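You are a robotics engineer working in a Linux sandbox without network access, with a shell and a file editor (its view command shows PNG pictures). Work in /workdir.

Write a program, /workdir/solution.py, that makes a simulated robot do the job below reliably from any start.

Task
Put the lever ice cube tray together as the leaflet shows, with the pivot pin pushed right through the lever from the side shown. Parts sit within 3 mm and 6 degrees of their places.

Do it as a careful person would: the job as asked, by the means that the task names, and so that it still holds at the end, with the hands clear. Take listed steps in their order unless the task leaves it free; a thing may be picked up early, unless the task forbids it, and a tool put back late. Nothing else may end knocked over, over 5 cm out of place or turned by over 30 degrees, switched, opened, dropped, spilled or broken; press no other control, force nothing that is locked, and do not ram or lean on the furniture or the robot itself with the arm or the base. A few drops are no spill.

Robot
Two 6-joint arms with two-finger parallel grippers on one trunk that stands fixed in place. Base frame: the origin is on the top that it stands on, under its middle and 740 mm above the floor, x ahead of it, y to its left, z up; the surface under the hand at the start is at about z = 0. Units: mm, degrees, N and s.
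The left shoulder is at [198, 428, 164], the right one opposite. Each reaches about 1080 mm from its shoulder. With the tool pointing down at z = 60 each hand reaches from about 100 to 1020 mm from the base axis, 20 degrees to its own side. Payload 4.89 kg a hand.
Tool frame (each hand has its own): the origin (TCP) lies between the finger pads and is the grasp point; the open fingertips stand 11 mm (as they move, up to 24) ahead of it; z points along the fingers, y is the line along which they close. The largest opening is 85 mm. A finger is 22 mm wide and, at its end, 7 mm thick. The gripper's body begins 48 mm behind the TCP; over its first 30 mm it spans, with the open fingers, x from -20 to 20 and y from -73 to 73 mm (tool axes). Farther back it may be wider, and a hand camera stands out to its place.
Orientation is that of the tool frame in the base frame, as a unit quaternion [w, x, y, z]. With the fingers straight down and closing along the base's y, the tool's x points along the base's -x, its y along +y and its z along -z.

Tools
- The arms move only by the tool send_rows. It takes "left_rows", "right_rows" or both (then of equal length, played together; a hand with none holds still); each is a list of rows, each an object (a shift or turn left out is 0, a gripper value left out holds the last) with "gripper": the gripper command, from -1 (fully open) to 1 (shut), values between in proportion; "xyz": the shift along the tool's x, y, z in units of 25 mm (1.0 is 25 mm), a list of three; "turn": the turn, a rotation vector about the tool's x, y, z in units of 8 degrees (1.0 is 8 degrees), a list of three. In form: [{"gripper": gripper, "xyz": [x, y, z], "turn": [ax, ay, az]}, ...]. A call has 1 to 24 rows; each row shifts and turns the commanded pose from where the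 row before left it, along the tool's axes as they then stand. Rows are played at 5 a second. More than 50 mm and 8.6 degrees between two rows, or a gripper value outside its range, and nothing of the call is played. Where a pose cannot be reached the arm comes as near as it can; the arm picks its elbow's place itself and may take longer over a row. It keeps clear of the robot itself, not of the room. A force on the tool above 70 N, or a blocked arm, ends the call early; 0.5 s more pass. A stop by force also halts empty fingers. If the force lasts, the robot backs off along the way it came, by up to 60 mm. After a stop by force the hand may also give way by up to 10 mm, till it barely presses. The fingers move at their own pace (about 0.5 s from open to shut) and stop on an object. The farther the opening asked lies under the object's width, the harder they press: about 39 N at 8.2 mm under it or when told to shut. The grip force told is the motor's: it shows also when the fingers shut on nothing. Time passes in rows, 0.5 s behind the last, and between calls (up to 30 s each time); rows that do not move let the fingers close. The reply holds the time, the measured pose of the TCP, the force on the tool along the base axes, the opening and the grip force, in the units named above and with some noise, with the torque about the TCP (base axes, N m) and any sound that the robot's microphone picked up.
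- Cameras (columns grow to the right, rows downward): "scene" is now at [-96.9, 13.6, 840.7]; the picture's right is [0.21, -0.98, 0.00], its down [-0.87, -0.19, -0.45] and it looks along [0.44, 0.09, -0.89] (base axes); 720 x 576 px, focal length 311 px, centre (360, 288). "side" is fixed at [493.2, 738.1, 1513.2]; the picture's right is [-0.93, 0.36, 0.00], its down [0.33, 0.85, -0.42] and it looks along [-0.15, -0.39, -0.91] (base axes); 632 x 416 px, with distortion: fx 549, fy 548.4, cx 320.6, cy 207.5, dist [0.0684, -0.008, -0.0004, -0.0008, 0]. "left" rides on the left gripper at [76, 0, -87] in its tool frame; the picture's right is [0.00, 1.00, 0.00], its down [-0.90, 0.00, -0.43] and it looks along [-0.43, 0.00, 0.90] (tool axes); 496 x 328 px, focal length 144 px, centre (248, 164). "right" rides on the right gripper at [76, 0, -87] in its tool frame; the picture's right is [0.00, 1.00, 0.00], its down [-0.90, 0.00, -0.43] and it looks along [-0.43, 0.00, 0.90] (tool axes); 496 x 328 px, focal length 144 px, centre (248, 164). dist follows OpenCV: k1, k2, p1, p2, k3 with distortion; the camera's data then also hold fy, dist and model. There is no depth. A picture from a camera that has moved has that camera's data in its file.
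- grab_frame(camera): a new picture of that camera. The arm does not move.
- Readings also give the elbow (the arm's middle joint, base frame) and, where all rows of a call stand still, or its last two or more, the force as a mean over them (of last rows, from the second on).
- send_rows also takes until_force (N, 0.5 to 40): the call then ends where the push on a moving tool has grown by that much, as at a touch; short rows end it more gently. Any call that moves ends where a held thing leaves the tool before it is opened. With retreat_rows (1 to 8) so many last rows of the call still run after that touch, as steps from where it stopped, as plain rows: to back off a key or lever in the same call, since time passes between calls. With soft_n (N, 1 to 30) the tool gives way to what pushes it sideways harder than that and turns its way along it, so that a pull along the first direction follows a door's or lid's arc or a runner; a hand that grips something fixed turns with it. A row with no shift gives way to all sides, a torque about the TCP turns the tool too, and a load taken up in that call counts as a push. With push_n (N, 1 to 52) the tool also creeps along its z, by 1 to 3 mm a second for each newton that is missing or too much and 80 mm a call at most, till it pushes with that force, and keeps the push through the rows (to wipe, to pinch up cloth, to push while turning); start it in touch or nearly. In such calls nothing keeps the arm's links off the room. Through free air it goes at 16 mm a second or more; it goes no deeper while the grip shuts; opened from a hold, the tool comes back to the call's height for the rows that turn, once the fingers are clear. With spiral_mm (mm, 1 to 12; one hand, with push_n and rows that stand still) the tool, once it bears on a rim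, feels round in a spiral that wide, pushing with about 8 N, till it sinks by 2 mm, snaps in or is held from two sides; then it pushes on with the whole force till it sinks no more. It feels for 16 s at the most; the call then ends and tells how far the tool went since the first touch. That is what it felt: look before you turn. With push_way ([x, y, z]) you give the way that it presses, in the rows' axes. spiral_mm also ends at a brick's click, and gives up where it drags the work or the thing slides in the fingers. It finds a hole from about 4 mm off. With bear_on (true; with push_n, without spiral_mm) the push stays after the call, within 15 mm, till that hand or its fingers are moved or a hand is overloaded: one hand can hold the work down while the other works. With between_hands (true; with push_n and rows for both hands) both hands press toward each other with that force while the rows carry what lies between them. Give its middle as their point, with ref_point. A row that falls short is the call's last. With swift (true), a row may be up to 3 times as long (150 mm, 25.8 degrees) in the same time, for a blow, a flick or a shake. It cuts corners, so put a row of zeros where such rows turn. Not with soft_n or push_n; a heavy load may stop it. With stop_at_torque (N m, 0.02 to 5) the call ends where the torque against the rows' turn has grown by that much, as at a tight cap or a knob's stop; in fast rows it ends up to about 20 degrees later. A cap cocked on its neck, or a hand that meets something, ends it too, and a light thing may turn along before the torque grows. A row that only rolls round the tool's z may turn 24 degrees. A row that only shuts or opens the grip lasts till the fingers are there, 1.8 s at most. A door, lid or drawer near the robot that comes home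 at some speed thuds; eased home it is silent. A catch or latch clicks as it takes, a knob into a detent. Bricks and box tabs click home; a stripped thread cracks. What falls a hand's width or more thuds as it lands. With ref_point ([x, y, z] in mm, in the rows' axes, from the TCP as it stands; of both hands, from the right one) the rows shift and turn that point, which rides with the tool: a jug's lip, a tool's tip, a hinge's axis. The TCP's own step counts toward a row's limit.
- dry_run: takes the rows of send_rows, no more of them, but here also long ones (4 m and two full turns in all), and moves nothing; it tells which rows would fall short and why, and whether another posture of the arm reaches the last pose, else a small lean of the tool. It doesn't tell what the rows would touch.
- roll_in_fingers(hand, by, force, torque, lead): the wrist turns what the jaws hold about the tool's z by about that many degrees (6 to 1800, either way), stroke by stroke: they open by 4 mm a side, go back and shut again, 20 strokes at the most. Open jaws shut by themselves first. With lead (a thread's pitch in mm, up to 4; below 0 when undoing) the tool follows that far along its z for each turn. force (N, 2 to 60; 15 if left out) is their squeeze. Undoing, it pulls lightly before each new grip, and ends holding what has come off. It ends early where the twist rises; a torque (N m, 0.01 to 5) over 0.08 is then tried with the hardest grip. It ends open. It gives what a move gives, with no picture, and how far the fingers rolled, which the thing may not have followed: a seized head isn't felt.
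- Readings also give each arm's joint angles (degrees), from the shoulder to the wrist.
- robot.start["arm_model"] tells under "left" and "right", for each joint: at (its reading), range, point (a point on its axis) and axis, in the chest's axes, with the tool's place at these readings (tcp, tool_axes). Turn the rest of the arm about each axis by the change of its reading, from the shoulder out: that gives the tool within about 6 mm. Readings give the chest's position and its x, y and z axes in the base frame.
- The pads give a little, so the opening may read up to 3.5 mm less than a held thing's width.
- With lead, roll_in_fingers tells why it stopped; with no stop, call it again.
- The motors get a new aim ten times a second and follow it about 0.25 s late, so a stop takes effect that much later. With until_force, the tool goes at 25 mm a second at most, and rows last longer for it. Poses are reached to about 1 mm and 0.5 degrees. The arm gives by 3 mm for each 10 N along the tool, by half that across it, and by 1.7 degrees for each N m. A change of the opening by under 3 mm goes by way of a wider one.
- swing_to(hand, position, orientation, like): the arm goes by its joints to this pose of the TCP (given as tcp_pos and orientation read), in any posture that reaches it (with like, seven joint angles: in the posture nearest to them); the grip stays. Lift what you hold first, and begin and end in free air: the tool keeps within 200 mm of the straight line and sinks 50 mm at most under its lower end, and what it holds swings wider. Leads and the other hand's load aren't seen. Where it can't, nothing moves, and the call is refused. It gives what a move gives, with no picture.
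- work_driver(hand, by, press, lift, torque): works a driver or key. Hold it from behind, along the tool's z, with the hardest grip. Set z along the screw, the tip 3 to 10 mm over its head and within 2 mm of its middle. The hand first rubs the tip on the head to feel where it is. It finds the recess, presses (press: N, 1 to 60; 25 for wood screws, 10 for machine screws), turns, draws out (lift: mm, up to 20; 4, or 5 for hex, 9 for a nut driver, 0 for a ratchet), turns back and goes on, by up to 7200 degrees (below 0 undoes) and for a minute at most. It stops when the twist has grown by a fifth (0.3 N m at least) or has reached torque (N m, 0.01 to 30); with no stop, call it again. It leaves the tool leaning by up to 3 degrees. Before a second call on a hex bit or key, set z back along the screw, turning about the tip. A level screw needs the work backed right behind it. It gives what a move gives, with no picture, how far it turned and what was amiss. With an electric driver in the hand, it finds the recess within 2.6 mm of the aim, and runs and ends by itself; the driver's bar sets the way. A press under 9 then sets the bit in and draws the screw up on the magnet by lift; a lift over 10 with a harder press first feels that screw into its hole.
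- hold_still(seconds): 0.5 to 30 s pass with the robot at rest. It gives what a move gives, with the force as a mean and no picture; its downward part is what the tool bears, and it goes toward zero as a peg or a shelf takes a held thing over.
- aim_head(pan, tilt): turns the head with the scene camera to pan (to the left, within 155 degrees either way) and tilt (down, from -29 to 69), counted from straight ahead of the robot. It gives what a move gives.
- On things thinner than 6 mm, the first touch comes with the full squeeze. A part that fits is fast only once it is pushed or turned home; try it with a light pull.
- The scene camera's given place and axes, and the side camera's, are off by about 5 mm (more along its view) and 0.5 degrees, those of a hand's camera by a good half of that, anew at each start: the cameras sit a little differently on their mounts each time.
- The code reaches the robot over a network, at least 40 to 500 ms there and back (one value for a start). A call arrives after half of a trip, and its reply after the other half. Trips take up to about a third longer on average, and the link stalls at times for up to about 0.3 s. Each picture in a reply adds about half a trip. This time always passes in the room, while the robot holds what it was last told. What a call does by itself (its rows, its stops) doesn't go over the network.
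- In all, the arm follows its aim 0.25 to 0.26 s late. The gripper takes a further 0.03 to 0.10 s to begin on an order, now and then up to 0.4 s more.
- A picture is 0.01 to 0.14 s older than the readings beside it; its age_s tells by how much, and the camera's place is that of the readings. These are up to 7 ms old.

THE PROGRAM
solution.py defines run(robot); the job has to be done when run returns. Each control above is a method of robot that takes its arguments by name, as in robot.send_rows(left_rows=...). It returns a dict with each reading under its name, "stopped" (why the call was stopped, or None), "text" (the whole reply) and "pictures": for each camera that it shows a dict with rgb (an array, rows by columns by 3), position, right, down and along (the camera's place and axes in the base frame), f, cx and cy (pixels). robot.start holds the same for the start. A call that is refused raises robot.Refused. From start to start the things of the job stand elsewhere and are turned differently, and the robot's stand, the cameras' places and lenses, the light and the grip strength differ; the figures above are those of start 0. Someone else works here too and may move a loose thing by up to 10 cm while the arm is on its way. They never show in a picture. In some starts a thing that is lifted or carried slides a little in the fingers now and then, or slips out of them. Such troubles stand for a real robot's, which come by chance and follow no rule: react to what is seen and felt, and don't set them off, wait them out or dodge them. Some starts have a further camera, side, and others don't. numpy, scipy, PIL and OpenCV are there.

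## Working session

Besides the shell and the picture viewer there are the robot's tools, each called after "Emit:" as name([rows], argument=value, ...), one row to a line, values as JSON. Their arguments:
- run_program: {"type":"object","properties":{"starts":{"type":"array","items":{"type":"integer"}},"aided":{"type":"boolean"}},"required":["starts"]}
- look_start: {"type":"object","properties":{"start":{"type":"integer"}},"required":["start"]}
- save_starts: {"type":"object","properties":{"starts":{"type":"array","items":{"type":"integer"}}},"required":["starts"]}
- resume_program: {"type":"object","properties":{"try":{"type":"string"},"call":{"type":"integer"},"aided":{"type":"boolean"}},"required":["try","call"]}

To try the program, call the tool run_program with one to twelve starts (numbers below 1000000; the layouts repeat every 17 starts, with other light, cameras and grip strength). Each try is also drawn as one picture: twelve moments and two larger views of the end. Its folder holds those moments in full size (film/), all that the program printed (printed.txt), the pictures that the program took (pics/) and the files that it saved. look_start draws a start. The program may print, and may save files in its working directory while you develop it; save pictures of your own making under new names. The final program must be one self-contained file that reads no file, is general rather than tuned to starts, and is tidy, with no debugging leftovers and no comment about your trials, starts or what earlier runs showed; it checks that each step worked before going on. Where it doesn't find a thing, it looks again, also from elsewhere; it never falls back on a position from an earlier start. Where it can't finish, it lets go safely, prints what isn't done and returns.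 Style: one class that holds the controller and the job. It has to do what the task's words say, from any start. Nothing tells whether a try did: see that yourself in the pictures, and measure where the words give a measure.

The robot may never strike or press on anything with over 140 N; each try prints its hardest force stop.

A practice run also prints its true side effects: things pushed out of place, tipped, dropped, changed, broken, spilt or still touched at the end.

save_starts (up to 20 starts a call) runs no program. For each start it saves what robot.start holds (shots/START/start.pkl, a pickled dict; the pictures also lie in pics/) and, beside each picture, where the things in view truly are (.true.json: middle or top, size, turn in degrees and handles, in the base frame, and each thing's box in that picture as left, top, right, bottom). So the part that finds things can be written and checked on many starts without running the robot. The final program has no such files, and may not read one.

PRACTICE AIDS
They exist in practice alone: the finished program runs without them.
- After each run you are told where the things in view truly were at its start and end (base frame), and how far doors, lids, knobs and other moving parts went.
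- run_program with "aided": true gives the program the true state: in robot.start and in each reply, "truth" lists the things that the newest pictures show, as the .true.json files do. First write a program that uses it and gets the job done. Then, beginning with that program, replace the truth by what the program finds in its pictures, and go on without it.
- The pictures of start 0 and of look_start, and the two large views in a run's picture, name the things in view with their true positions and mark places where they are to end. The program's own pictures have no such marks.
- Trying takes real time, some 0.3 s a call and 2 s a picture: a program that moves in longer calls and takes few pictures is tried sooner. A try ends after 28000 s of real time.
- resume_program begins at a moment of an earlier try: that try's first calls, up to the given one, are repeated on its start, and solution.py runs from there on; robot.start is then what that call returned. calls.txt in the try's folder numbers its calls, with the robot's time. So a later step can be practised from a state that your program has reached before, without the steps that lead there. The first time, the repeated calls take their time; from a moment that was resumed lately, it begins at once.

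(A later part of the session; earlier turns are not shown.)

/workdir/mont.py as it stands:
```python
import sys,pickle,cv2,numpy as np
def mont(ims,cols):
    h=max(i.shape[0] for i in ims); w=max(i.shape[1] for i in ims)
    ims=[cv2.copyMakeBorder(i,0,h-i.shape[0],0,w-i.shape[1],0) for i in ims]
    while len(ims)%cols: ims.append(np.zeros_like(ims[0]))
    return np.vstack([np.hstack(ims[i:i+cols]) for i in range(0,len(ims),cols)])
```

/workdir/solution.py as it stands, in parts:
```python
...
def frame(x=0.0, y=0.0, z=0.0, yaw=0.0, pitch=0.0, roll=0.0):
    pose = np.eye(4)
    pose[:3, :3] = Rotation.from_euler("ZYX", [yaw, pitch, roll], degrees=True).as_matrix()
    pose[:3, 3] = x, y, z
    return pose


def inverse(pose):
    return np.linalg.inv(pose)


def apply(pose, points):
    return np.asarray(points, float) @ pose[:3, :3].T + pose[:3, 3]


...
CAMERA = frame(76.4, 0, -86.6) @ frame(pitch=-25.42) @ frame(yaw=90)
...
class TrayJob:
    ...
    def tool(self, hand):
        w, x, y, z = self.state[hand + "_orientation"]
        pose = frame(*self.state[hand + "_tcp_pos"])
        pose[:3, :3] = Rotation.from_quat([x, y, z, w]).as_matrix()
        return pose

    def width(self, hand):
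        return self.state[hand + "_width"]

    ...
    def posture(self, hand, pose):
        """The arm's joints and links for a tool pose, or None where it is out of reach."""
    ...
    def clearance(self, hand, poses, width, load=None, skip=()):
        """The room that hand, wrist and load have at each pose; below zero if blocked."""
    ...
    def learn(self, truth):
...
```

Emit:
run_program(starts=[18,20,21,23,24,26,27,29,30,31,32,33], aided=true)

```text
start 18: the program ran to its end; ended at 429 s after 341 calls; force stops 0; side effects: none; picture: runs/013_start18/film.png
truly, at the start (base frame, mm): ice cube pan middle [231.0, 40.0, 19.0], turned -49.0 degrees; slotted spine middle [435.0, -297.0, 36.0], turned -77.0 degrees; divider middle [282.0, 437.0, 29.0], turned -118.0 degrees; divider middle [263.0, 400.0, 29.0], turned -118.0 degrees; divider middle [243.0, 363.0, 29.0], turned -118.0 degrees; divider middle [224.0, 326.0, 29.0], turned -118.0 degrees; divider middle [204.0, 288.0, 29.0], turned -118.0 degrees; divider middle [185.0, 251.0, 29.0], turned -118.0 degrees; link rail middle [301.0, -212.0, 18.0], turned -77.0 degrees; lever middle [144.0, -189.0, 10.0], turned 134.0 degrees; pivot pin middle [451.0, 12.0, 7.0], turned -77.0 degrees; leaflet middle [595.0, -62.0, 133.0], turned -90.0 degrees; rail rest middle [301.0, -212.0, 6.0], turned -77.0 degrees
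truly, at the end (base frame, mm): ice cube pan middle [232.0, 43.0, 19.0], turned -48.0 degrees; slotted spine middle [233.0, 43.0, 35.0], turned -48.0 degrees; divider middle [289.0, -20.0, 28.0], turned 132.0 degrees; divider middle [266.0, 5.0, 28.0], turned 132.0 degrees; divider middle [243.0, 30.0, 28.0], turned 132.0 degrees; divider middle [221.0, 56.0, 28.0], turned 132.0 degrees; divider middle [198.0, 81.0, 28.0], turned 132.0 degrees; divider middle [175.0, 106.0, 28.0], turned 132.0 degrees; link rail middle [232.0, 43.0, 42.0], turned -48.0 degrees; lever middle [243.0, 32.0, 57.0], turned -48.0 degrees; pivot pin middle [299.0, -42.0, 57.0], turned -49.0 degrees

start 20: the program ran to its end; ended at 374 s after 297 calls; force stops 0; side effects: none; picture: runs/013_start20/film.png
truly, at the start (base frame, mm): ice cube pan middle [375.0, -15.0, 19.0], turned -169.0 degrees; slotted spine middle [468.0, -450.0, 36.0], turned -77.0 degrees; divider middle [360.0, 317.0, 29.0], turned -86.0 degrees; divider middle [363.0, 275.0, 29.0], turned -86.0 degrees; divider middle [366.0, 233.0, 29.0], turned -86.0 degrees; divider middle [369.0, 191.0, 29.0], turned -86.0 degrees; divider middle [372.0, 149.0, 29.0], turned -86.0 degrees; divider middle [375.0, 107.0, 29.0], turned -86.0 degrees; link rail middle [339.0, -429.0, 18.0], turned -114.0 degrees; lever middle [191.0, -496.0, 10.0], turned -101.0 degrees; pivot pin middle [414.0, -251.0, 7.0], turned -70.0 degrees; divider stand middle [367.0, 212.0, 9.0], turned -86.0 degrees; leaflet middle [657.0, -48.0, 133.0], turned -99.0 degrees; spine stand middle [468.0, -450.0, 8.0], turned -77.0 degrees; rail rest middle [339.0, -429.0, 6.0], turned -114.0 degrees
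truly, at the end (base frame, mm): ice cube pan middle [374.0, -14.0, 19.0], turned -169.0 degrees; slotted spine middle [374.0, -13.0, 35.0], turned 11.0 degrees; divider middle [457.0, 3.0, 28.0], turned -169.0 degrees; divider middle [424.0, -4.0, 28.0], turned -169.0 degrees; divider middle [391.0, -11.0, 28.0], turned -169.0 degrees; divider middle [357.0, -17.0, 28.0], turned -169.0 degrees; divider middle [324.0, -24.0, 28.0], turned -169.0 degrees; divider middle [291.0, -30.0, 28.0], turned -169.0 degrees; link rail middle [374.0, -13.0, 42.0], turned 11.0 degrees; lever middle [389.0, -11.0, 57.0], turned 12.0 degrees; pivot pin middle [480.0, 2.0, 57.0], turned 10.0 degrees

start 21: the program ran to its end; ended at 368 s after 279 calls; force stops 0; side effects: none; picture: runs/013_start21/film.png
truly, at the start (base frame, mm): ice cube pan middle [241.0, -33.0, 19.0], turned 107.0 degrees; slotted spine middle [467.0, -288.0, 36.0], turned -90.0 degrees; divider middle [312.0, 356.0, 29.0], turned -116.0 degrees; divider middle [293.0, 319.0, 29.0], turned -116.0 degrees; divider middle [275.0, 281.0, 29.0], turned -116.0 degrees; divider middle [256.0, 243.0, 29.0], turned -116.0 degrees; divider middle [237.0, 205.0, 29.0], turned -116.0 degrees; divider middle [219.0, 168.0, 29.0], turned -116.0 degrees; link rail middle [384.0, -313.0, 18.0], turned -88.0 degrees; lever middle [303.0, -335.0, 10.0], turned -81.0 degrees; pivot pin middle [286.0, -198.0, 7.0], turned -95.0 degrees; leaflet middle [662.0, -72.0, 133.0], turned -95.0 degrees; spine stand middle [467.0, -288.0, 8.0], turned -90.0 degrees; rail rest middle [384.0, -313.0, 6.0], turned -88.0 degrees
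truly, at the end (base frame, mm): ice cube pan middle [241.0, -33.0, 19.0], turned 107.0 degrees; slotted spine middle [242.0, -32.0, 35.0], turned -73.0 degrees; divider middle [266.0, -114.0, 28.0], turned 107.0 degrees; divider middle [256.0, -82.0, 28.0], turned 107.0 degrees; divider middle [246.0, -49.0, 28.0], turned 107.0 degrees; divider middle [236.0, -16.0, 28.0], turned -73.0 degrees; divider middle [226.0, 16.0, 28.0], turned -73.0 degrees; divider middle [216.0, 49.0, 28.0], turned -73.0 degrees; link rail middle [241.0, -32.0, 42.0], turned -73.0 degrees; lever middle [248.0, -47.0, 57.0], turned -73.0 degrees; pivot pin middle [269.0, -137.0, 58.0], turned -73.0 degrees

start 23: the program ran to its end; ended at 213 s after 159 calls; force stops 0; side effects: cube divider1 is still touched; picture: runs/013_start23/film.png
truly, at the start (base frame, mm): ice cube pan middle [275.0, 28.0, 19.0], turned 177.0 degrees; slotted spine middle [378.0, -330.0, 36.0], turned -81.0 degrees; divider middle [252.0, 399.0, 29.0], turned -59.0 degrees; divider middle [273.0, 363.0, 29.0], turned -59.0 degrees; divider middle [295.0, 327.0, 29.0], turned -59.0 degrees; divider middle [316.0, 291.0, 29.0], turned -59.0 degrees; divider middle [338.0, 255.0, 29.0], turned -59.0 degrees; divider middle [359.0, 219.0, 29.0], turned -59.0 degrees; link rail middle [279.0, -217.0, 18.0], turned -88.0 degrees; lever middle [72.0, -253.0, 10.0], turned -161.0 degrees; pivot pin middle [368.0, -77.0, 7.0], turned -54.0 degrees; leaflet middle [558.0, -58.0, 133.0], turned -80.0 degrees; divider stand middle [306.0, 309.0, 9.0], turned -59.0 degrees; rail rest middle [279.0, -217.0, 6.0], turned -88.0 degrees; spine stand middle [378.0, -330.0, 8.0], turned -81.0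 degrees
truly, at the end (base frame, mm): ice cube pan middle [275.0, 29.0, 19.0], turned 177.0 degrees; slotted spine middle [275.0, 29.0, 35.0], turned -3.0 degrees; divider middle [252.0, 399.0, 29.0], turned -59.0 degrees; divider middle [273.0, 364.0, 81.0], turned -59.0 degrees; divider middle [292.0, 28.0, 28.0], turned 177.0 degrees; divider middle [258.0, 30.0, 28.0], turned 177.0 degrees; divider middle [224.0, 32.0, 28.0], turned 177.0 degrees; divider middle [190.0, 34.0, 28.0], turned 177.0 degrees; link rail middle [279.0, -217.0, 18.0], turned -88.0 degrees; lever middle [72.0, -253.0, 10.0], turned -161.0 degrees; pivot pin middle [368.0, -77.0, 7.0], turned -54.0 degrees; divider stand middle [306.0, 309.0, 9.0], turned -59.0 degrees

start 24: the program ran to its end; ended at 456 s after 284 calls; force stops 0; side effects: none; picture: runs/013_start24/film.png
truly, at the start (base frame, mm): ice cube pan middle [336.0, 40.0, 19.0], turned -13.0 degrees; slotted spine middle [366.0, -237.0, 36.0], turned -119.0 degrees; divider middle [288.0, 421.0, 29.0], turned -118.0 degrees; divider middle [269.0, 383.0, 29.0], turned -118.0 degrees; divider middle [249.0, 346.0, 29.0], turned -118.0 degrees; divider middle [230.0, 309.0, 29.0], turned -118.0 degrees; divider middle [210.0, 272.0, 29.0], turned -118.0 degrees; divider middle [191.0, 235.0, 29.0], turned -118.0 degrees; link rail middle [259.0, -309.0, 18.0], turned -88.0 degrees; lever middle [112.0, -233.0, 10.0], turned 40.0 degrees; pivot pin middle [338.0, -87.0, 7.0], turned -97.0 degrees; leaflet middle [645.0, 59.0, 133.0], turned -76.0 degrees; spine stand middle [366.0, -237.0, 8.0], turned -119.0 degrees
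truly, at the end (base frame, mm): ice cube pan middle [337.0, 42.0, 19.0], turned -13.0 degrees; slotted spine middle [337.0, 43.0, 35.0], turned -13.0 degrees; divider middle [420.0, 23.0, 28.0], turned 167.0 degrees; divider middle [387.0, 31.0, 28.0], turned 167.0 degrees; divider middle [354.0, 38.0, 28.0], turned 167.0 degrees; divider middle [320.0, 46.0, 28.0], turned 167.0 degrees; divider middle [287.0, 53.0, 28.0], turned 167.0 degrees; divider middle [254.0, 61.0, 28.0], turned 168.0 degrees; link rail middle [337.0, 43.0, 42.0], turned -13.0 degrees; lever middle [353.0, 40.0, 57.0], turned -12.0 degrees; pivot pin middle [441.0, 14.0, 57.0], turned -15.0 degrees

start 26: the program ran to its end; ended at 397 s after 274 calls; force stops 0; side effects: none; picture: runs/013_start26/film.png
truly, at the start (base frame, mm): ice cube pan middle [185.0, 119.0, 19.0], turned 71.0 degrees; slotted spine middle [424.0, -206.0, 36.0], turned -98.0 degrees; divider middle [433.0, 450.0, 29.0], turned -113.0 degrees; divider middle [417.0, 411.0, 29.0], turned -113.0 degrees; divider middle [400.0, 372.0, 29.0], turned -113.0 degrees; divider middle [384.0, 334.0, 29.0], turned -113.0 degrees; divider middle [367.0, 295.0, 29.0], turned -113.0 degrees; divider middle [350.0, 257.0, 29.0], turned -113.0 degrees; link rail middle [339.0, -102.0, 18.0], turned -82.0 degrees; lever middle [164.0, -235.0, 10.0], turned -104.0 degrees; pivot pin middle [384.0, 84.0, 7.0], turned -83.0 degrees; rail rest middle [339.0, -102.0, 6.0], turned -82.0 degrees; leaflet middle [648.0, 89.0, 133.0], turned -83.0 degrees; divider stand middle [392.0, 353.0, 9.0], turned -113.0 degrees; spine stand middle [424.0, -206.0, 8.0], turned -98.0 degrees
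truly, at the end (base frame, mm): ice cube pan middle [184.0, 119.0, 19.0], turned 71.0 degrees; slotted spine middle [185.0, 119.0, 35.0], turned -109.0 degrees; divider middle [157.0, 39.0, 28.0], turned -110.0 degrees; divider middle [168.0, 71.0, 28.0], turned -109.0 degrees; divider middle [179.0, 103.0, 28.0], turned -109.0 degrees; divider middle [190.0, 135.0, 28.0], turned -109.0 degrees; divider middle [201.0, 167.0, 28.0], turned -109.0 degrees; divider middle [212.0, 199.0, 28.0], turned -109.0 degrees; link rail middle [185.0, 120.0, 42.0], turned -109.0 degrees; lever middle [180.0, 104.0, 57.0], turned -109.0 degrees; pivot pin middle [145.0, 20.0, 57.0], turned -110.0 degrees

start 27: the program ran to its end; ended at 544 s after 333 calls; force stops 0; side effects: none; picture: runs/013_start27/film.png
truly, at the start (base frame, mm): ice cube pan middle [171.0, 146.0, 19.0], turned -174.0 degrees; slotted spine middle [404.0, -266.0, 36.0], turned -65.0 degrees; divider middle [390.0, 505.0, 29.0], turned -119.0 degrees; divider middle [370.0, 468.0, 29.0], turned -119.0 degrees; divider middle [349.0, 431.0, 29.0], turned -119.0 degrees; divider middle [329.0, 395.0, 29.0], turned -119.0 degrees; divider middle [308.0, 358.0, 29.0], turned -119.0 degrees; divider middle [288.0, 321.0, 29.0], turned -119.0 degrees; link rail middle [240.0, -194.0, 18.0], turned -72.0 degrees; lever middle [120.0, -164.0, 10.0], turned -94.0 degrees; pivot pin middle [391.0, -25.0, 7.0], turned -93.0 degrees; leaflet middle [653.0, 151.0, 133.0], turned -107.0 degrees; divider stand middle [339.0, 413.0, 9.0], turned -119.0 degrees
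truly, at the end (base frame, mm): ice cube pan middle [171.0, 146.0, 19.0], turned -174.0 degrees; slotted spine middle [170.0, 147.0, 35.0], turned 6.0 degrees; divider middle [254.0, 156.0, 28.0], turned -174.0 degrees; divider middle [220.0, 152.0, 28.0], turned -174.0 degrees; divider middle [186.0, 149.0, 28.0], turned -174.0 degrees; divider middle [153.0, 145.0, 28.0], turned -174.0 degrees; divider middle [119.0, 141.0, 28.0], turned -174.0 degrees; divider middle [85.0, 137.0, 28.0], turned -173.0 degrees; link rail middle [171.0, 148.0, 42.0], turned 6.0 degrees; lever middle [186.0, 149.0, 57.0], turned 7.0 degrees; pivot pin middle [278.0, 152.0, 57.0], turned 6.0 degrees

start 29: the program ran to its end; ended at 517 s after 386 calls; force stops 0; side effects: cube lever is still touched; picture: runs/013_start29/film.png
truly, at the start (base frame, mm): ice cube pan middle [224.0, 4.0, 19.0], turned -89.0 degrees; slotted spine middle [398.0, -301.0, 36.0], turned -72.0 degrees; divider middle [241.0, 434.0, 29.0], turned -80.0 degrees; divider middle [248.0, 393.0, 29.0], turned -80.0 degrees; divider middle [255.0, 351.0, 29.0], turned -80.0 degrees; divider middle [262.0, 310.0, 29.0], turned -80.0 degrees; divider middle [269.0, 269.0, 29.0], turned -80.0 degrees; divider middle [276.0, 227.0, 29.0], turned -80.0 degrees; link rail middle [218.0, -297.0, 18.0], turned -112.0 degrees; lever middle [-8.0, -258.0, 10.0], turned -22.0 degrees; pivot pin middle [323.0, -17.0, 7.0], turned -100.0 degrees; leaflet middle [591.0, -6.0, 133.0], turned -88.0 degrees; divider stand middle [259.0, 331.0, 9.0], turned -80.0 degrees
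truly, at the end (base frame, mm): ice cube pan middle [226.0, 7.0, 19.0], turned -89.0 degrees; slotted spine middle [227.0, 7.0, 35.0], turned -89.0 degrees; divider middle [228.0, -78.0, 28.0], turned -89.0 degrees; divider middle [228.0, -44.0, 28.0], turned 91.0 degrees; divider middle [227.0, -10.0, 28.0], turned -89.0 degrees; divider middle [227.0, 24.0, 28.0], turned -89.0 degrees; divider middle [226.0, 56.0, 43.0], turned -89.0 degrees; divider middle [225.0, 92.0, 28.0], turned -89.0 degrees; link rail middle [228.0, 7.0, 52.0], turned -89.0 degrees; lever middle [-10.0, -259.0, 49.0], turned -22.0 degrees; pivot pin middle [323.0, -17.0, 7.0], turned -100.0 degrees; rail rest middle [218.0, -297.0, 6.0], turned -112.0 degrees; spine stand middle [398.0, -301.0, 8.0], turned -72.0 degrees

start 30: the program ran to its end; ended at 396 s after 298 calls; force stops 0; side effects: none; picture: runs/013_start30/film.png
truly, at the start (base frame, mm): ice cube pan middle [253.0, -10.0, 19.0], turned 60.0 degrees; slotted spine middle [455.0, -297.0, 36.0], turned -89.0 degrees; divider middle [226.0, 437.0, 29.0], turned -65.0 degrees; divider middle [244.0, 399.0, 29.0], turned -65.0 degrees; divider middle [263.0, 361.0, 29.0], turned -65.0 degrees; divider middle [281.0, 323.0, 29.0], turned -65.0 degrees; divider middle [299.0, 285.0, 29.0], turned -65.0 degrees; divider middle [317.0, 247.0, 29.0], turned -65.0 degrees; link rail middle [383.0, -278.0, 18.0], turned -96.0 degrees; lever middle [163.0, -261.0, 10.0], turned -21.0 degrees; pivot pin middle [447.0, -91.0, 7.0], turned -62.0 degrees; leaflet middle [651.0, -7.0, 133.0], turned -104.0 degrees; rail rest middle [383.0, -278.0, 6.0], turned -96.0 degrees; spine stand middle [455.0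, -297.0, 8.0], turned -89.0 degrees; divider stand middle [272.0, 342.0, 9.0], turned -65.0 degrees
truly, at the end (base frame, mm): ice cube pan middle [252.0, -9.0, 19.0], turned 60.0 degrees; slotted spine middle [251.0, -8.0, 35.0], turned -120.0 degrees; divider middle [209.0, -82.0, 28.0], turned -120.0 degrees; divider middle [226.0, -52.0, 28.0], turned -120.0 degrees; divider middle [243.0, -23.0, 28.0], turned -120.0 degrees; divider middle [260.0, 7.0, 28.0], turned -120.0 degrees; divider middle [277.0, 36.0, 28.0], turned -120.0 degrees; divider middle [294.0, 66.0, 28.0], turned -120.0 degrees; link rail middle [253.0, -7.0, 42.0], turned -120.0 degrees; lever middle [124.0, -342.0, 10.0], turned -21.0 degrees; pivot pin middle [447.0, -91.0, 7.0], turned -62.0 degrees; rail rest middle [383.0, -278.0, 6.0], turned -96.0 degrees; spine stand middle [455.0, -297.0, 8.0], turned -89.0 degrees

start 31: the program ran to its end; ended at 515 s after 302 calls; force stops 0; side effects: cube lever is still touched; picture: runs/013_start31/film.png
truly, at the start (base frame, mm): ice cube pan middle [251.0, 18.0, 19.0], turned -98.0 degrees; slotted spine middle [332.0, -325.0, 36.0], turned -102.0 degrees; divider middle [266.0, 460.0, 29.0], turned -62.0 degrees; divider middle [285.0, 423.0, 29.0], turned -62.0 degrees; divider middle [304.0, 386.0, 29.0], turned -62.0 degrees; divider middle [324.0, 348.0, 29.0], turned -62.0 degrees; divider middle [343.0, 311.0, 29.0], turned -62.0 degrees; divider middle [363.0, 274.0, 29.0], turned -62.0 degrees; link rail middle [235.0, -284.0, 18.0], turned -96.0 degrees; lever middle [47.0, -212.0, 10.0], turned 32.0 degrees; pivot pin middle [391.0, 19.0, 7.0], turned -102.0 degrees; leaflet middle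 [587.0, 122.0, 133.0], turned -76.0 degrees
truly, at the end (base frame, mm): ice cube pan middle [251.0, 18.0, 19.0], turned -98.0 degrees; slotted spine middle [251.0, 19.0, 35.0], turned -98.0 degrees; divider middle [239.0, -66.0, 28.0], turned -98.0 degrees; divider middle [244.0, -32.0, 28.0], turned 82.0 degrees; divider middle [249.0, 1.0, 28.0], turned -98.0 degrees; divider middle [254.0, 35.0, 28.0], turned -98.0 degrees; divider middle [259.0, 69.0, 28.0], turned -98.0 degrees; divider middle [263.0, 102.0, 28.0], turned -98.0 degrees; link rail middle [251.0, 18.0, 42.0], turned -98.0 degrees; lever middle [46.0, -212.0, 48.0], turned 32.0 degrees; pivot pin middle [391.0, 19.0, 7.0], turned -102.0 degrees; rail rest middle [235.0, -284.0, 6.0], turned -96.0 degrees; spine stand middle [332.0, -325.0, 8.0], turned -102.0 degrees

start 32: the program ran to its end; ended at 112 s after 67 calls; force stops 0; side effects: none; picture: runs/013_start32/film.png
truly, at the start (base frame, mm): ice cube pan middle [195.0, 63.0, 19.0], turned 9.0 degrees; slotted spine middle [384.0, -104.0, 36.0], turned -95.0 degrees; divider middle [365.0, 552.0, 29.0], turned -110.0 degrees; divider middle [351.0, 513.0, 29.0], turned -110.0 degrees; divider middle [336.0, 473.0, 29.0], turned -110.0 degrees; divider middle [322.0, 434.0, 29.0], turned -110.0 degrees; divider middle [308.0, 395.0, 29.0], turned -110.0 degrees; divider middle [293.0, 355.0, 29.0], turned -110.0 degrees; link rail middle [261.0, -131.0, 18.0], turned -73.0 degrees; lever middle [50.0, -151.0, 10.0], turned 37.0 degrees; pivot pin middle [364.0, 171.0, 7.0], turned -65.0 degrees; leaflet middle [574.0, 222.0, 133.0], turned -74.0 degrees; spine stand middle [384.0, -104.0, 8.0],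 turned -95.0 degrees; rail rest middle [261.0, -131.0, 6.0], turned -73.0 degrees
truly, at the end (base frame, mm): ice cube pan middle [195.0, 64.0, 19.0], turned 9.0 degrees; slotted spine middle [195.0, 63.0, 35.0], turned 9.0 degrees; divider middle [365.0, 552.0, 29.0], turned -110.0 degrees; divider middle [351.0, 513.0, 29.0], turned -110.0 degrees; divider middle [336.0, 473.0, 29.0], turned -110.0 degrees; divider middle [322.0, 434.0, 29.0], turned -110.0 degrees; divider middle [308.0, 395.0, 29.0], turned -110.0 degrees; divider middle [293.0, 355.0, 29.0], turned -110.0 degrees; link rail middle [261.0, -131.0, 18.0], turned -73.0 degrees; lever middle [50.0, -151.0, 10.0], turned 37.0 degrees; pivot pin middle [364.0, 171.0, 7.0], turned -65.0 degrees

start 33: the program ran to its end; ended at 415 s after 281 calls; force stops 0; side effects: none; picture: runs/013_start33/film.png
truly, at the start (base frame, mm): ice cube pan middle [280.0, -67.0, 19.0], turned -169.0 degrees; slotted spine middle [457.0, -397.0, 36.0], turned -86.0 degrees; divider middle [293.0, 268.0, 29.0], turned -75.0 degrees; divider middle [305.0, 227.0, 29.0], turned -75.0 degrees; divider middle [316.0, 187.0, 29.0], turned -75.0 degrees; divider middle [327.0, 146.0, 29.0], turned -75.0 degrees; divider middle [338.0, 106.0, 29.0], turned -75.0 degrees; divider middle [349.0, 65.0, 29.0], turned -75.0 degrees; link rail middle [375.0, -356.0, 18.0], turned -93.0 degrees; lever middle [228.0, -357.0, 10.0], turned -71.0 degrees; pivot pin middle [313.0, -244.0, 7.0], turned -93.0 degrees; leaflet middle [669.0, -121.0, 133.0], turned -87.0 degrees; spine stand middle [457.0, -397.0, 8.0], turned -86.0 degrees; rail rest middle [375.0, -356.0, 6.0], turned -93.0 degrees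; divider stand middle [321.0, 167.0, 9.0], turned -75.0 degrees
truly, at the end (base frame, mm): ice cube pan middle [278.0, -66.0, 19.0], turned -169.0 degrees; slotted spine middle [277.0, -65.0, 35.0], turned 11.0 degrees; divider middle [361.0, -50.0, 28.0], turned -169.0 degrees; divider middle [328.0, -56.0, 28.0], turned -169.0 degrees; divider middle [294.0, -63.0, 28.0], turned -169.0 degrees; divider middle [261.0, -69.0, 28.0], turned -169.0 degrees; divider middle [227.0, -76.0, 28.0], turned -169.0 degrees; divider middle [194.0, -82.0, 28.0], turned -169.0 degrees; link rail middle [276.0, -67.0, 42.0], turned 11.0 degrees; lever middle [292.0, -63.0, 57.0], turned 12.0 degrees; pivot pin middle [384.0, -49.0, 58.0], turned 9.0 degrees
```

```bash
cd /workdir; for d in runs/013_*; do echo "== $d"; grep -E -A2 "^SLIP" $d/log.txt | grep -E "SLIP|now" | cut -c1-150; grep -E "MOVED|trouble|retry|stopped on" $d/log.txt | cut -c1-110; grep inhand $d/log.txt | awk '{gsub(/[\[\]]/," "); if (($5<-1.8 || ($7%90>1 && $7%90<89))&&$2!="slipped") print}' | cut -c1-90; done
```

```text
== runs/013_start18
SLIP divider lift 1.9 [ 0. -1. 46.] stopped in row 7 (left hand): the held thing left the tool; the commanded pose is now the measured one
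   now []
200 divider retry 0 1: off [ 0.8  0.8 -5.3] F [ 0.7 -0.5 -0.4] M [0.03, -0.05, 0.02] w 2.8 g 26.9 stop stopped
209 divider retry 0 -1: off [ 0.7 -1.8 -5.5] F [ 0.3 -0.7 -1. ] M [0.05, -0.07, 0.03] w 2.8 g 27.6 stop stoppe
218 divider retry 1.5 0: off [ 1.7  0.1 -5. ] F [ 0.3 -0.6 -0.7] M [0.0, 0.03, -0.01] w 2.9 g 27.6 stop stoppe
227 divider retry -1.5 0: off [-0.9  0.8 -5.6] F [ 0.3 -0.1 -1.7] M [0.06, -0.03, 0.02] w 2.8 g 27.3 stop stop
236 divider retry 0 2: off [ 1.   1.9 -5.3] F [ 0.2 -0.8 -1.1] M [-0.02, 0.0, -0.02] w 2.5 g 27.3 stop stopped
242 divider retry 0 -2: off [ 2.  -1.7 -4.9] F [-0.  -0.4 -0.9] M [0.01, 0.01, -0.04] w 2.6 g 27.4 stop stoppe
      inhand lifted   -1.8   1.  -46.3  tilt 0  5.0, 53.0 
      inhand over  -0.2 -0.4 -5.7  tilt 1  68.0, 117.0 
== runs/013_start20
== runs/013_start21
      inhand over  -0.4 -0.4 -2.3  tilt 4  69.0, 124.0 
== runs/013_start23
trouble no way divider
== runs/013_start24
== runs/013_start26
== runs/013_start27
224 divider retry 0 1: off [-0.5  0.5 -6. ] F [-0.5 -0.2 -0.8] M [0.0, -0.01, 0.01] w 2.9 g 31.6 stop stopped 
233 divider retry 0 -1: off [-0.  -0.8 -5.7] F [ 0.7 -0.3 -1.5] M [-0.04, 0.01, -0.03] w 2.9 g 31.4 stop stopp
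242 divider retry 1.5 0: off [ 1.3  0.8 -5.8] F [ 0.   0.9 -0.5] M [-0.02, 0.0, 0.03] w 2.9 g 31.3 stop stoppe
254 divider retry -1.5 0: off [-2.2 -0.2 -5.9] F [-1.  -1.5 -0.3] M [-0.01, -0.01, -0.04] w 2.9 g 31.6 stop st
266 divider retry 0 2: off [-0.   2.9 -5.7] F [-0.1 -0.3 -1.7] M [0.03, 0.02, -0.01] w 2.9 g 31.4 stop stopped
277 divider retry 0 -2: off [ -0.3  -3.3 -21.3] F [ 0.8 -0.4 -0.3] M [0.0, 0.0, 0.04] w 2.9 g 31.4 stop stoppe
437 rail retry 0 1: off [ 1.3  1.4 -9.1] F [ 0.8 -1.2 -1.4] M [-0.04, 0.0, 0.04] w 29.9 g 36.2 stop stopped in
448 rail retry 0 -1: off [ 1.2 -1.4  0.3] F [-0.9  1.1 -2.6] M [0.03, -0.35, 0.06] w 29.9 g 36.5 stop None snd
      inhand over   0.3 -0.2 -3.2  tilt 0  72.0, 120.0 
      inhand over  -0.4  0.1 -6.1  tilt 0  65.0, 113.0 
      inhand over  -0.2  0.2 -2.3  tilt 0  97.0, 117.0 
== runs/013_start29
SLIP divider lift 2.2 [-1. -1. 52.] stopped in row 7 (left hand): the held thing left the tool; the commanded pose is now the measured one
   now []
SLIP divider lift 1.9 [-0.  0. 44.] stopped in row 7 (left hand): the held thing left the tool; the commanded pose is now the measured one
   now []
229 divider retry 0 1: off [ 0.3  0.9 -6. ] F [-0.1  0.2 -1.2] M [0.02, -0.02, 0.0] w 2.8 g 35.8 stop stopped 
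238 divider retry 0 -1: off [  0.5  -2.5 -21.7] F [ 0.5 -0.6 -1. ] M [0.04, 0.03, 0.02] w 2.8 g 35.4 stop stop
243 divider retry 1.5 0: off [ 1.6 -1.6 -6.2] F [ 0.3 -0.3 -1.9] M [0.01, 0.04, -0.04] w 2.8 g 35.9 stop stopp
253 divider retry -1.5 0: off [-2.1 -0.8 -6.1] F [ 0.6 -0.3 -0.6] M [0.02, 0.02, 0.02] w 2.8 g 35.0 stop stopp
263 divider retry 0 2: off [ 1.4  2.1 -6. ] F [ 1.4 -0.8 -1.5] M [-0.02, -0.07, 0.01] w 2.8 g 34.9 stop stoppe
270 divider retry 0 -2: off [ -0.7  -3.5 -21.5] F [-0.3 -0.  -1.6] M [-0.03, 0.0, 0.02] w 2.8 g 35.1 stop stop
450 rail retry 0 1: off [  3.7   1.4 -18.8] F [-0.5  0.8  0.5] M [0.0, 0.02, -0.01] w 30.0 g 40.2 stop stopped
458 rail retry 0 -1: off [  2.8  -1.4 -19.9] F [ 0.1  0.5 -0.6] M [0.06, -0.02, 0.0] w 30.0 g 40.6 stop stoppe
466 rail retry 1.5 0: off [  4.   -0.1 -18.6] F [-0.7 -0.3  0.1] M [0.0, 0.01, 0.02] w 30.0 g 40.7 stop stoppe
474 rail retry -1.5 0: off [-0.4  0.5 -8.8] F [0.4 0.4 0.8] M [0.0, 0.01, -0.03] w 30.0 g 40.9 stop stopped in
482 rail retry 0 2: off [ 3.2  1.8 -7.7] F [-0.1  0.3 -0.9] M [0.03, -0.01, 0.01] w 30.0 g 41.2 stop stopped i
490 rail retry 0 -2: off [ 0.7 -2.8 -8.1] F [-0.7  0.4 -1.6] M [-0.06, 0.03, 0.04] w 30.0 g 40.5 stop stopped 
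trouble no way lever
      inhand lifted    0.    0.3 -52.1  tilt 0  5.0, 53.0 
      inhand lifted    0.1  -1.  -44.1  tilt 0  5.0, 53.0 
      inhand over  -0.5 -0.2 -2.7  tilt 3  69.0, 123.0 
== runs/013_start30
SLIP lever lift 1.7 [ 0.  0. 40.] None
   now [([167.0, -259.0, 10.0], -18.0, 0, [0.0, 19.0])]
SLIP lever lift 1.0 [35. 67. 45.] None
   now [([124.0, -342.0, 10.0], -21.0, 0, [0.0, 19.0])]
MOVED lever (np.float64(93.47726996441432), np.float64(3.0))
trouble no way back
      inhand over  -1.7 -0.7 -4.   tilt 1  69.0, 118.0 
      inhand lifted    2.9   2.9 -39.3  tilt 0  0.0, 19.0 
      inhand lifted  -11.7 -71.6 -44.3  tilt 0  0.0, 19.0 
== runs/013_start31
333 divider retry 0 1: off [ -0.4   0.6 -12.5] F [ 0.  -0.5 -0.8] M [-0.03, -0.01, -0.02] w 2.5 g 34.5 stop st
345 divider retry 0 -1: off [ -1.5  -2.2 -12.4] F [ 0.8  0.4 -0.2] M [0.05, 0.03, -0.02] w 2.5 g 34.4 stop sto
357 divider retry 1.5 0: off [  0.8  -0.4 -12.6] F [-0.5  0.7 -0.4] M [-0.03, -0.01, -0.01] w 2.5 g 34.3 stop 
369 divider retry -1.5 0: off [ -1.5  -0.5 -12.6] F [ 0.  -0.5 -0.8] M [-0.01, 0.0, 0.0] w 2.5 g 34.6 stop sto
378 divider retry 0 2: off [ -0.1   1.9 -27.9] F [ 1.2 -0.5 -0.8] M [-0.01, -0.04, -0.01] w 2.5 g 34.0 stop st
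390 divider retry 0 -2: off [  0.5  -2.6 -12.5] F [-0.5 -0.1 -0.6] M [-0.01, -0.06, 0.0] w 2.5 g 33.9 stop sto
445 divider retry 0 1: off [-0.4  0.7 -1.5] F [ 0.  -1.1  0. ] M [-0.01, -0.04, 0.0] w 2.5 g 35.5 stop stopped
trouble no way lever
      inhand lifted   0.6 -0.3 -2.7  tilt 1  53.0, 102.0 
      inhand over   0.5 -0.3 -3.   tilt 0  71.0, 119.0 
      inhand over   -0.1  -0.5 -12.3  tilt 1  61.0, 111.0 
      inhand over   0.   0.2 -5.   tilt 7  63.0, 123.0 
== runs/013_start32
trouble no grip divider
== runs/013_start33
      inhand over   0.2 -0.3 -0.2  tilt 2  74.0, 125.0 
```

```bash
cd /workdir && cat > lg.py <<'E'
import pickle,sys,numpy as np
L=pickle.load(open(sys.argv[1]+'/log.pkl','rb')); h=sys.argv[2]; name=sys.argv[3]; a,b=float(sys.argv[4]),float(sys.argv[5])
for c in L:
    r=c['reply']
    if a<=r['t']<=b:
        T=[(t['centre'],t['yaw'],t['tilt']) for t in r.get('truth',[]) if name in t['name']]
        print(r['t'],c['tag'],c['control'],len(c['args'].get(h+'_rows',[])),r[h+'_tcp_pos'],r[h+'_width'],np.round(r[h+'_ft_force']),str(r['stopped'])[:30],T[:1])
E
tail -12 runs/013_start30/log.txt | cut -c1-150; python lg.py runs/013_start30 right lever 335 400 | cut -c1-170
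```

```text
363 lever grip: off [-0.1  0.4 -0.1] F [ 0.6  0.4 -1.5] M [0.03, 0.01, -0.01] w 22.2 g 30.7 stop None snd None
      inhand lifted [  2.9   2.9 -39.3] tilt 0 [0.0, 19.0]
SLIP lever lift 1.7 [ 0.  0. 40.] None
      inhand slipped [  2.9   2.9 -39.3] tilt 0 [0.0, 19.0]
   now [([167.0, -259.0, 10.0], -18.0, 0, [0.0, 19.0])]
MOVED lever (np.float64(93.47726996441432), np.float64(3.0))
385 lever grip: off [  7.2  75.  -44.9] F [ 0.6  0.4 -0.2] M [0.0, 0.02, 0.03] w 0.3 g 24.7 stop None snd None
      inhand lifted [-11.7 -71.6 -44.3] tilt 0 [0.0, 19.0]
SLIP lever lift 1.0 [35. 67. 45.] None
      inhand slipped [-11.7 -71.6 -44.3] tilt 0 [0.0, 19.0]
   now [([124.0, -342.0, 10.0], -21.0, 0, [0.0, 19.0])]
trouble no way backTraceback (most recent call last):
  File "/workdir/lg.py", line 5, in <module>
    if a<=r['t']<=b:
          ~^^^^^
KeyError: 't'
```

```bash
cd /workdir && sed -i "s/if a<=r\['t'\]<=b:/if 't' in r and h+'_width' in r and a<=r['t']<=b:/" lg.py; python lg.py runs/013_start30 right lever 345 400 | cut -c1-170; python - <<'E'
import pickle,numpy as np
S=pickle.load(open('/workdir/runs/013_start30/snaps.pkl','rb'))
for i,s in enumerate(S):
    if 'lever' in s['tag']: print(i,s['tag'],s['tool'][:3,3].round(),[(t['centre'],t['yaw']) for t in s['truth'] if t['name']=='lever'])
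L=pickle.load(open('/workdir/runs/013_start30/log.pkl','rb'))
print([c['reply'] for c in L if c['control']=='grab_frame'][0].keys())
E
```

```text
345.6 rail place send_rows 2 [251.6, -8.7, 82.0] 30.1 [ 0.  1. -0.] None [([163.0, -261.0, 10.0], -21.0, 0)]
346.7 rail place send_rows 2 [251.5, -9.4, 81.4] 30.1 [ 0. -0. -1.] None [([163.0, -261.0, 10.0], -21.0, 0)]
347.8 rail place send_rows 2 [252.8, -9.0, 80.9] 30.1 [-1. -0. -1.] None [([163.0, -261.0, 10.0], -21.0, 0)]
350.3 rail place send_rows 6 [252.6, -7.7, 60.8] 30.1 [-1.  1.  1.] stopped in row 6 (right hand): [([163.0, -261.0, 10.0], -21.0, 0)]
351.4 rail release send_rows 1 [252.6, -7.8, 60.7] 39.8 [-0.  0. -1.] None [([163.0, -261.0, 10.0], -21.0, 0)]
353.4 rail release send_rows 6 [252.0, -7.4, 130.7] 39.8 [ 0.  1. -0.] None [([163.0, -261.0, 10.0], -21.0, 0)]
358.3 rail release send_rows 13 [226.4, -286.6, 78.6] 48.2 [ 1.  0. -0.] None [([163.0, -261.0, 10.0], -21.0, 0)]
359.9 lever pick send_rows 3 [227.0, -285.0, 54.8] 48.2 [-1. -0.  1.] None [([163.0, -261.0, 10.0], -21.0, 0)]
361.9 lever pick send_rows 6 [226.9, -285.1, 29.2] 48.2 [ 0.  1. -0.] None [([163.0, -261.0, 10.0], -21.0, 0)]
363.0 lever pick send_rows 1 [226.9, -285.1, 29.3] 22.2 [0. 0. 2.] None [([163.0, -261.0, 10.0], -21.0, 0)]
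364.7 lever lift send_rows 5 [226.9, -285.4, 69.0] 0.0 [-0.  0.  0.] None [([167.0, -259.0, 10.0], -18.0, 0)]
366.2 lever lift send_rows 4 [225.3, -287.2, 109.1] 84.9 [-0.  1. -0.] None [([167.0, -259.0, 10.0], -18.0, 0)]
368.5 lever lift send_rows 5 [263.4, -283.9, 142.4] 84.9 [-0.  0. -0.] None [([167.0, -259.0, 10.0], -18.0, 0)]
372.4 lever lift send_rows 13 [227.7, -249.9, 144.1] 84.9 [-0. -0. -0.] None [([167.0, -259.0, 10.0], -18.0, 0)]
377.9 lever lift send_rows 16 [231.8, -279.6, 80.4] 48.5 [-0.  0.  0.] None [([124.0, -342.0, 10.0], -21.0, 0)]
380.5 lever pick send_rows 8 [222.5, -299.6, 73.8] 48.5 [-0.  0. -0.] None [([124.0, -342.0, 10.0], -21.0, 0)]
381.4 lever pick send_rows 18 [222.6, -299.4, 73.9] 48.5 [-0.  0.  0.] None [([124.0, -342.0, 10.0], -21.0, 0)]
382.4 lever pick send_rows 7 [222.6, -299.4, 73.9] 48.5 [ 1. -0.  1.] None [([124.0, -342.0, 10.0], -21.0, 0)]
383.3 lever pick send_rows 7 [222.6, -299.4, 73.9] 48.5 [ 0. -0. -0.] None [([124.0, -342.0, 10.0], -21.0, 0)]
384.6 lever pick send_rows 1 [222.6, -299.5, 73.9] 0.3 [-0.  0.  0.] None [([124.0, -342.0, 10.0], -21.0, 0)]
385.6 lever lift send_rows 9 [222.6, -299.4, 73.8] 0.3 [ 0.  0. -0.] None [([124.0, -342.0, 10.0], -21.0, 0)]
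387.1 lever lift send_rows 4 [222.5, -298.7, 113.7] 84.9 [ 1.  0. -0.] None [([124.0, -342.0, 10.0], -21.0, 0)]
389.3 lever lift send_rows 5 [259.1, -300.1, 144.5] 84.9 [-0. -0.  1.] None [([124.0, -342.0, 10.0], -21.0, 0)]
393.2 lever lift send_rows 13 [222.6, -262.4, 142.0] 84.9 [-0.  0.  0.] None [([124.0, -342.0, 10.0], -21.0, 0)]
43 lever hover [ 226. -287.   79.] [([163.0, -261.0, 10.0], -21.0)]
44 lever dropped [ 225. -287.  109.] [([167.0, -259.0, 10.0], -18.0)]
45 lever dropped [ 263. -284.  142.] [([167.0, -259.0, 10.0], -18.0)]
46 lever dropped [ 228. -250.  144.] [([167.0, -259.0, 10.0], -18.0)]
47 lever hover [ 232. -280.   80.] [([124.0, -342.0, 10.0], -21.0)]
48 lever hover [ 232. -280.   80.] [([124.0, -342.0, 10.0], -21.0)]
49 lever dropped [ 222. -299.  114.] [([124.0, -342.0, 10.0], -21.0)]
50 lever dropped [ 259. -300.  144.] [([124.0, -342.0, 10.0], -21.0)]
51 lever dropped [ 223. -262.  142.] [([124.0, -342.0, 10.0], -21.0)]
dict_keys(['stopped', 'text', 'taken', 'truth'])
```

```bash
cd /workdir && cat > dbg.py <<'E'
import pickle,sys,numpy as np
from solution import *
np.set_printoptions(precision=0,suppress=True,linewidth=170)
for run,s,hand,name in (('013_start23',6,'left','divider'),('013_start29',12,'right','lever'),('013_start31',14,'right','lever'),('013_start32',15,'left',None)):
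    L=pickle.load(open(f'runs/{run}/log.pkl','rb')); S=pickle.load(open(f'runs/{run}/snaps.pkl','rb'))
    print(run,[(c['control'],c['reply']['text'][:150]) for c in L[-3:] if c['control']=='dry_run'])
    print(open(f'runs/{run}/calls.txt').read().split('\n')[-8:])
    class R: start=pickle.load(open(f'shots/{s}/start.pkl','rb'))
    j=TrayJob(R); j.true={}; j.taken=set(); j.divs=[]
    for c in L: j.state.update(c['reply'])
    for x in S: j.learn(x['truth'])
    for n in ('spine','rail','lever'):
        if name=='lever' or n=='spine': j.known.pop(n,None)
    T=j.tool(hand); print(T[:3],j.posture(hand,T).span,j.posture(hand,T).roll, j.clearance(hand,[T],j.width(hand)))
    print(open(f'runs/{run}/log.txt').read().split('\n')[-4:])
E
python dbg.py
```

```text
013_start23 []
['153 205.9 s send_rows', '154 207.8 s send_rows', '155 208.8 s send_rows', '156 209.8 s send_rows', '157 210.8 s send_rows', '158 212.8 s send_rows', '159 212.9 s grab_frame', '']Traceback (most recent call last):
  File "/workdir/dbg.py", line 14, in <module>
    T=j.tool(hand); print(T[:3],j.posture(hand,T).span,j.posture(hand,T).roll, j.clearance(hand,[T],j.width(hand)))
                                ^^^^^^^^^^^^^^^^^^^^^^
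AttributeError: 'NoneType' object has no attribute 'span'
```

```bash
cd /workdir && python - <<'E'
import pickle,glob,numpy as np
N={'spine':'slotted spine','rail':'link rail','pin':'pivot pin','lever':'lever','divider':'divider'}
for run in sorted(glob.glob('runs/013_*')):
    L=pickle.load(open(run+'/log.pkl','rb')); out=[]; ref=None; tr=[]
    for c in L:
        r=c['reply']
        if c['control']!='send_rows' or not c['tag']: continue
        name,ph=c['tag'].split(); h='left' if name=='divider' else 'right'
        if h+'_rows' not in c['args']: continue
        p=np.array(r[h+'_tcp_pos']); C=[t for t in r['truth'] if t['name']==N[name]]
        if not C: continue
        t=min(C,key=lambda t:np.linalg.norm(t['centre']-p)); dz=t['centre'][2]-p[2]
        if ph=='pick': ref=dz; t0=r['t']; tr=[]; continue
        if ph in('lift','carry','place') and r[h+'_width']<35 and ref is not None: tr.append((ph[0],round(r['t']-t0,1),round(dz-ref)))
        if ph=='release' and tr:
            if min(x[2] for x in tr)<=-2: out.append(name+' '+' '.join(f'{a}{b}:{c}' for a,b,c in tr[:7]))
            tr=[]
    if out: print(run); print('   '+'\n   '.join(out))
E
cat > leaf.py <<'E'
import pickle,glob,numpy as np,cv2
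from solution import *
from mont import mont
ims=[]
for run in sorted(glob.glob('runs/01[23]_*'))+['runs/010_start11','runs/010_start3']:
    S=pickle.load(open(run+'/snaps.pkl','rb'))
    t=[t for s in S for t in s['truth'] if t['name']=='leaflet'][0]
    T=frame(*t['centre'][:2],0,t['yaw'])@frame(yaw=90)@frame(-96)@frame(yaw=180,pitch=63)
    U,V=np.meshgrid(np.arange(70,215,.6),np.arange(-105,0,.6))
    P=apply(T,np.stack([V,U,0*U],-1)); best=None
    for s in S:
        C=s['tool']@CAMERA; c=apply(inverse(C),P); uv=(c[...,:2]/c[...,2:]*s['pic']['f']+[247.5,163.5]).astype('f4')
        if c[...,2].min()<20: continue
        im=cv2.remap(s['pic']['rgb'][...,::-1].copy(),uv[...,0],uv[...,1],cv2.INTER_CUBIC)
        vis=(im.max(-1)>70).mean()
        ar=min(np.linalg.norm(uv[0,-1]-uv[0,0])/145,np.linalg.norm(uv[-1,0]-uv[0,0])/105)
        sc=ar*vis**6
        if best is None or sc>best[0]: best=(sc,im)
    im=best[1].copy(); cv2.putText(im,run[5:],(2,12),0,.45,(255,0,0)); ims.append(im)
cv2.imwrite('v/a.png',mont(ims,5))
E
python leaf.py
```

```text
runs/013_start18
   divider l2.0:0 c6.7:-6 p8.2:-5 p9.2:-5 p10.2:-6 p13.0:-6 p14.4:-5
runs/013_start21
   divider l1.9:0 c7.6:1 p8.8:-5 p9.8:-6 p10.8:-5 p11.7:-6 p12.7:-5
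   divider l1.9:0 c7.6:0 p8.8:0 p9.8:0 p10.8:0 p11.7:0 p12.7:0
   divider l1.9:0 c7.9:0 c9.0:-2 p10.5:-2 p11.4:-2 p12.4:-2 p13.4:-2
runs/013_start27
   spine l2.1:-1 c8.6:-2 p10.9:-1 p12.2:-1 p13.5:-2 p14.8:-2 p16.2:-1
   divider l2.4:0 c7.7:-3 p10.1:-3 p11.4:-3 p12.7:-3 p14.0:-3 p15.3:-3
   divider l2.3:0 c7.6:-6 p9.8:-6 p12.8:-6 p15.2:-5 p16.5:-5 p17.8:-6
   lever l1.9:-1 c8.0:-2 p10.4:-2 p11.7:-2 p13.0:-2 p14.3:-2 p15.6:-2
runs/013_start29
   divider l2.1:0 c6.2:0 p7.7:-6 p8.7:-6 p10.0:-6 p11.2:-6 p12.3:-6
   divider l2.1:1 c8.4:0 c10.7:-2 p12.4:-2 p13.5:-1 p14.5:-2 p15.6:-2
runs/013_start30
   divider l2.1:0 c7.2:-4 p9.0:-3 p10.1:-4 p11.2:-4 p12.3:-4 p13.5:-4
runs/013_start31
   divider l2.4:-2 c7.8:-2 p10.2:-2 p11.6:-2 p13.0:-2 p14.4:-2 p15.8:-3
   divider l2.4:0 c10.0:-10 c12.8:-12 p15.3:-13 p16.7:-12 p18.1:-13 p19.5:-12
   divider l2.4:0 c9.8:-5 c12.5:-4 p15.0:-5 p16.4:-4 p17.8:-4 p19.2:-5
runs/013_start33
   divider l2.2:0 c7.7:-1 p9.7:-1 p10.9:-1 p12.0:-1 p13.2:-1 p14.4:-2
```

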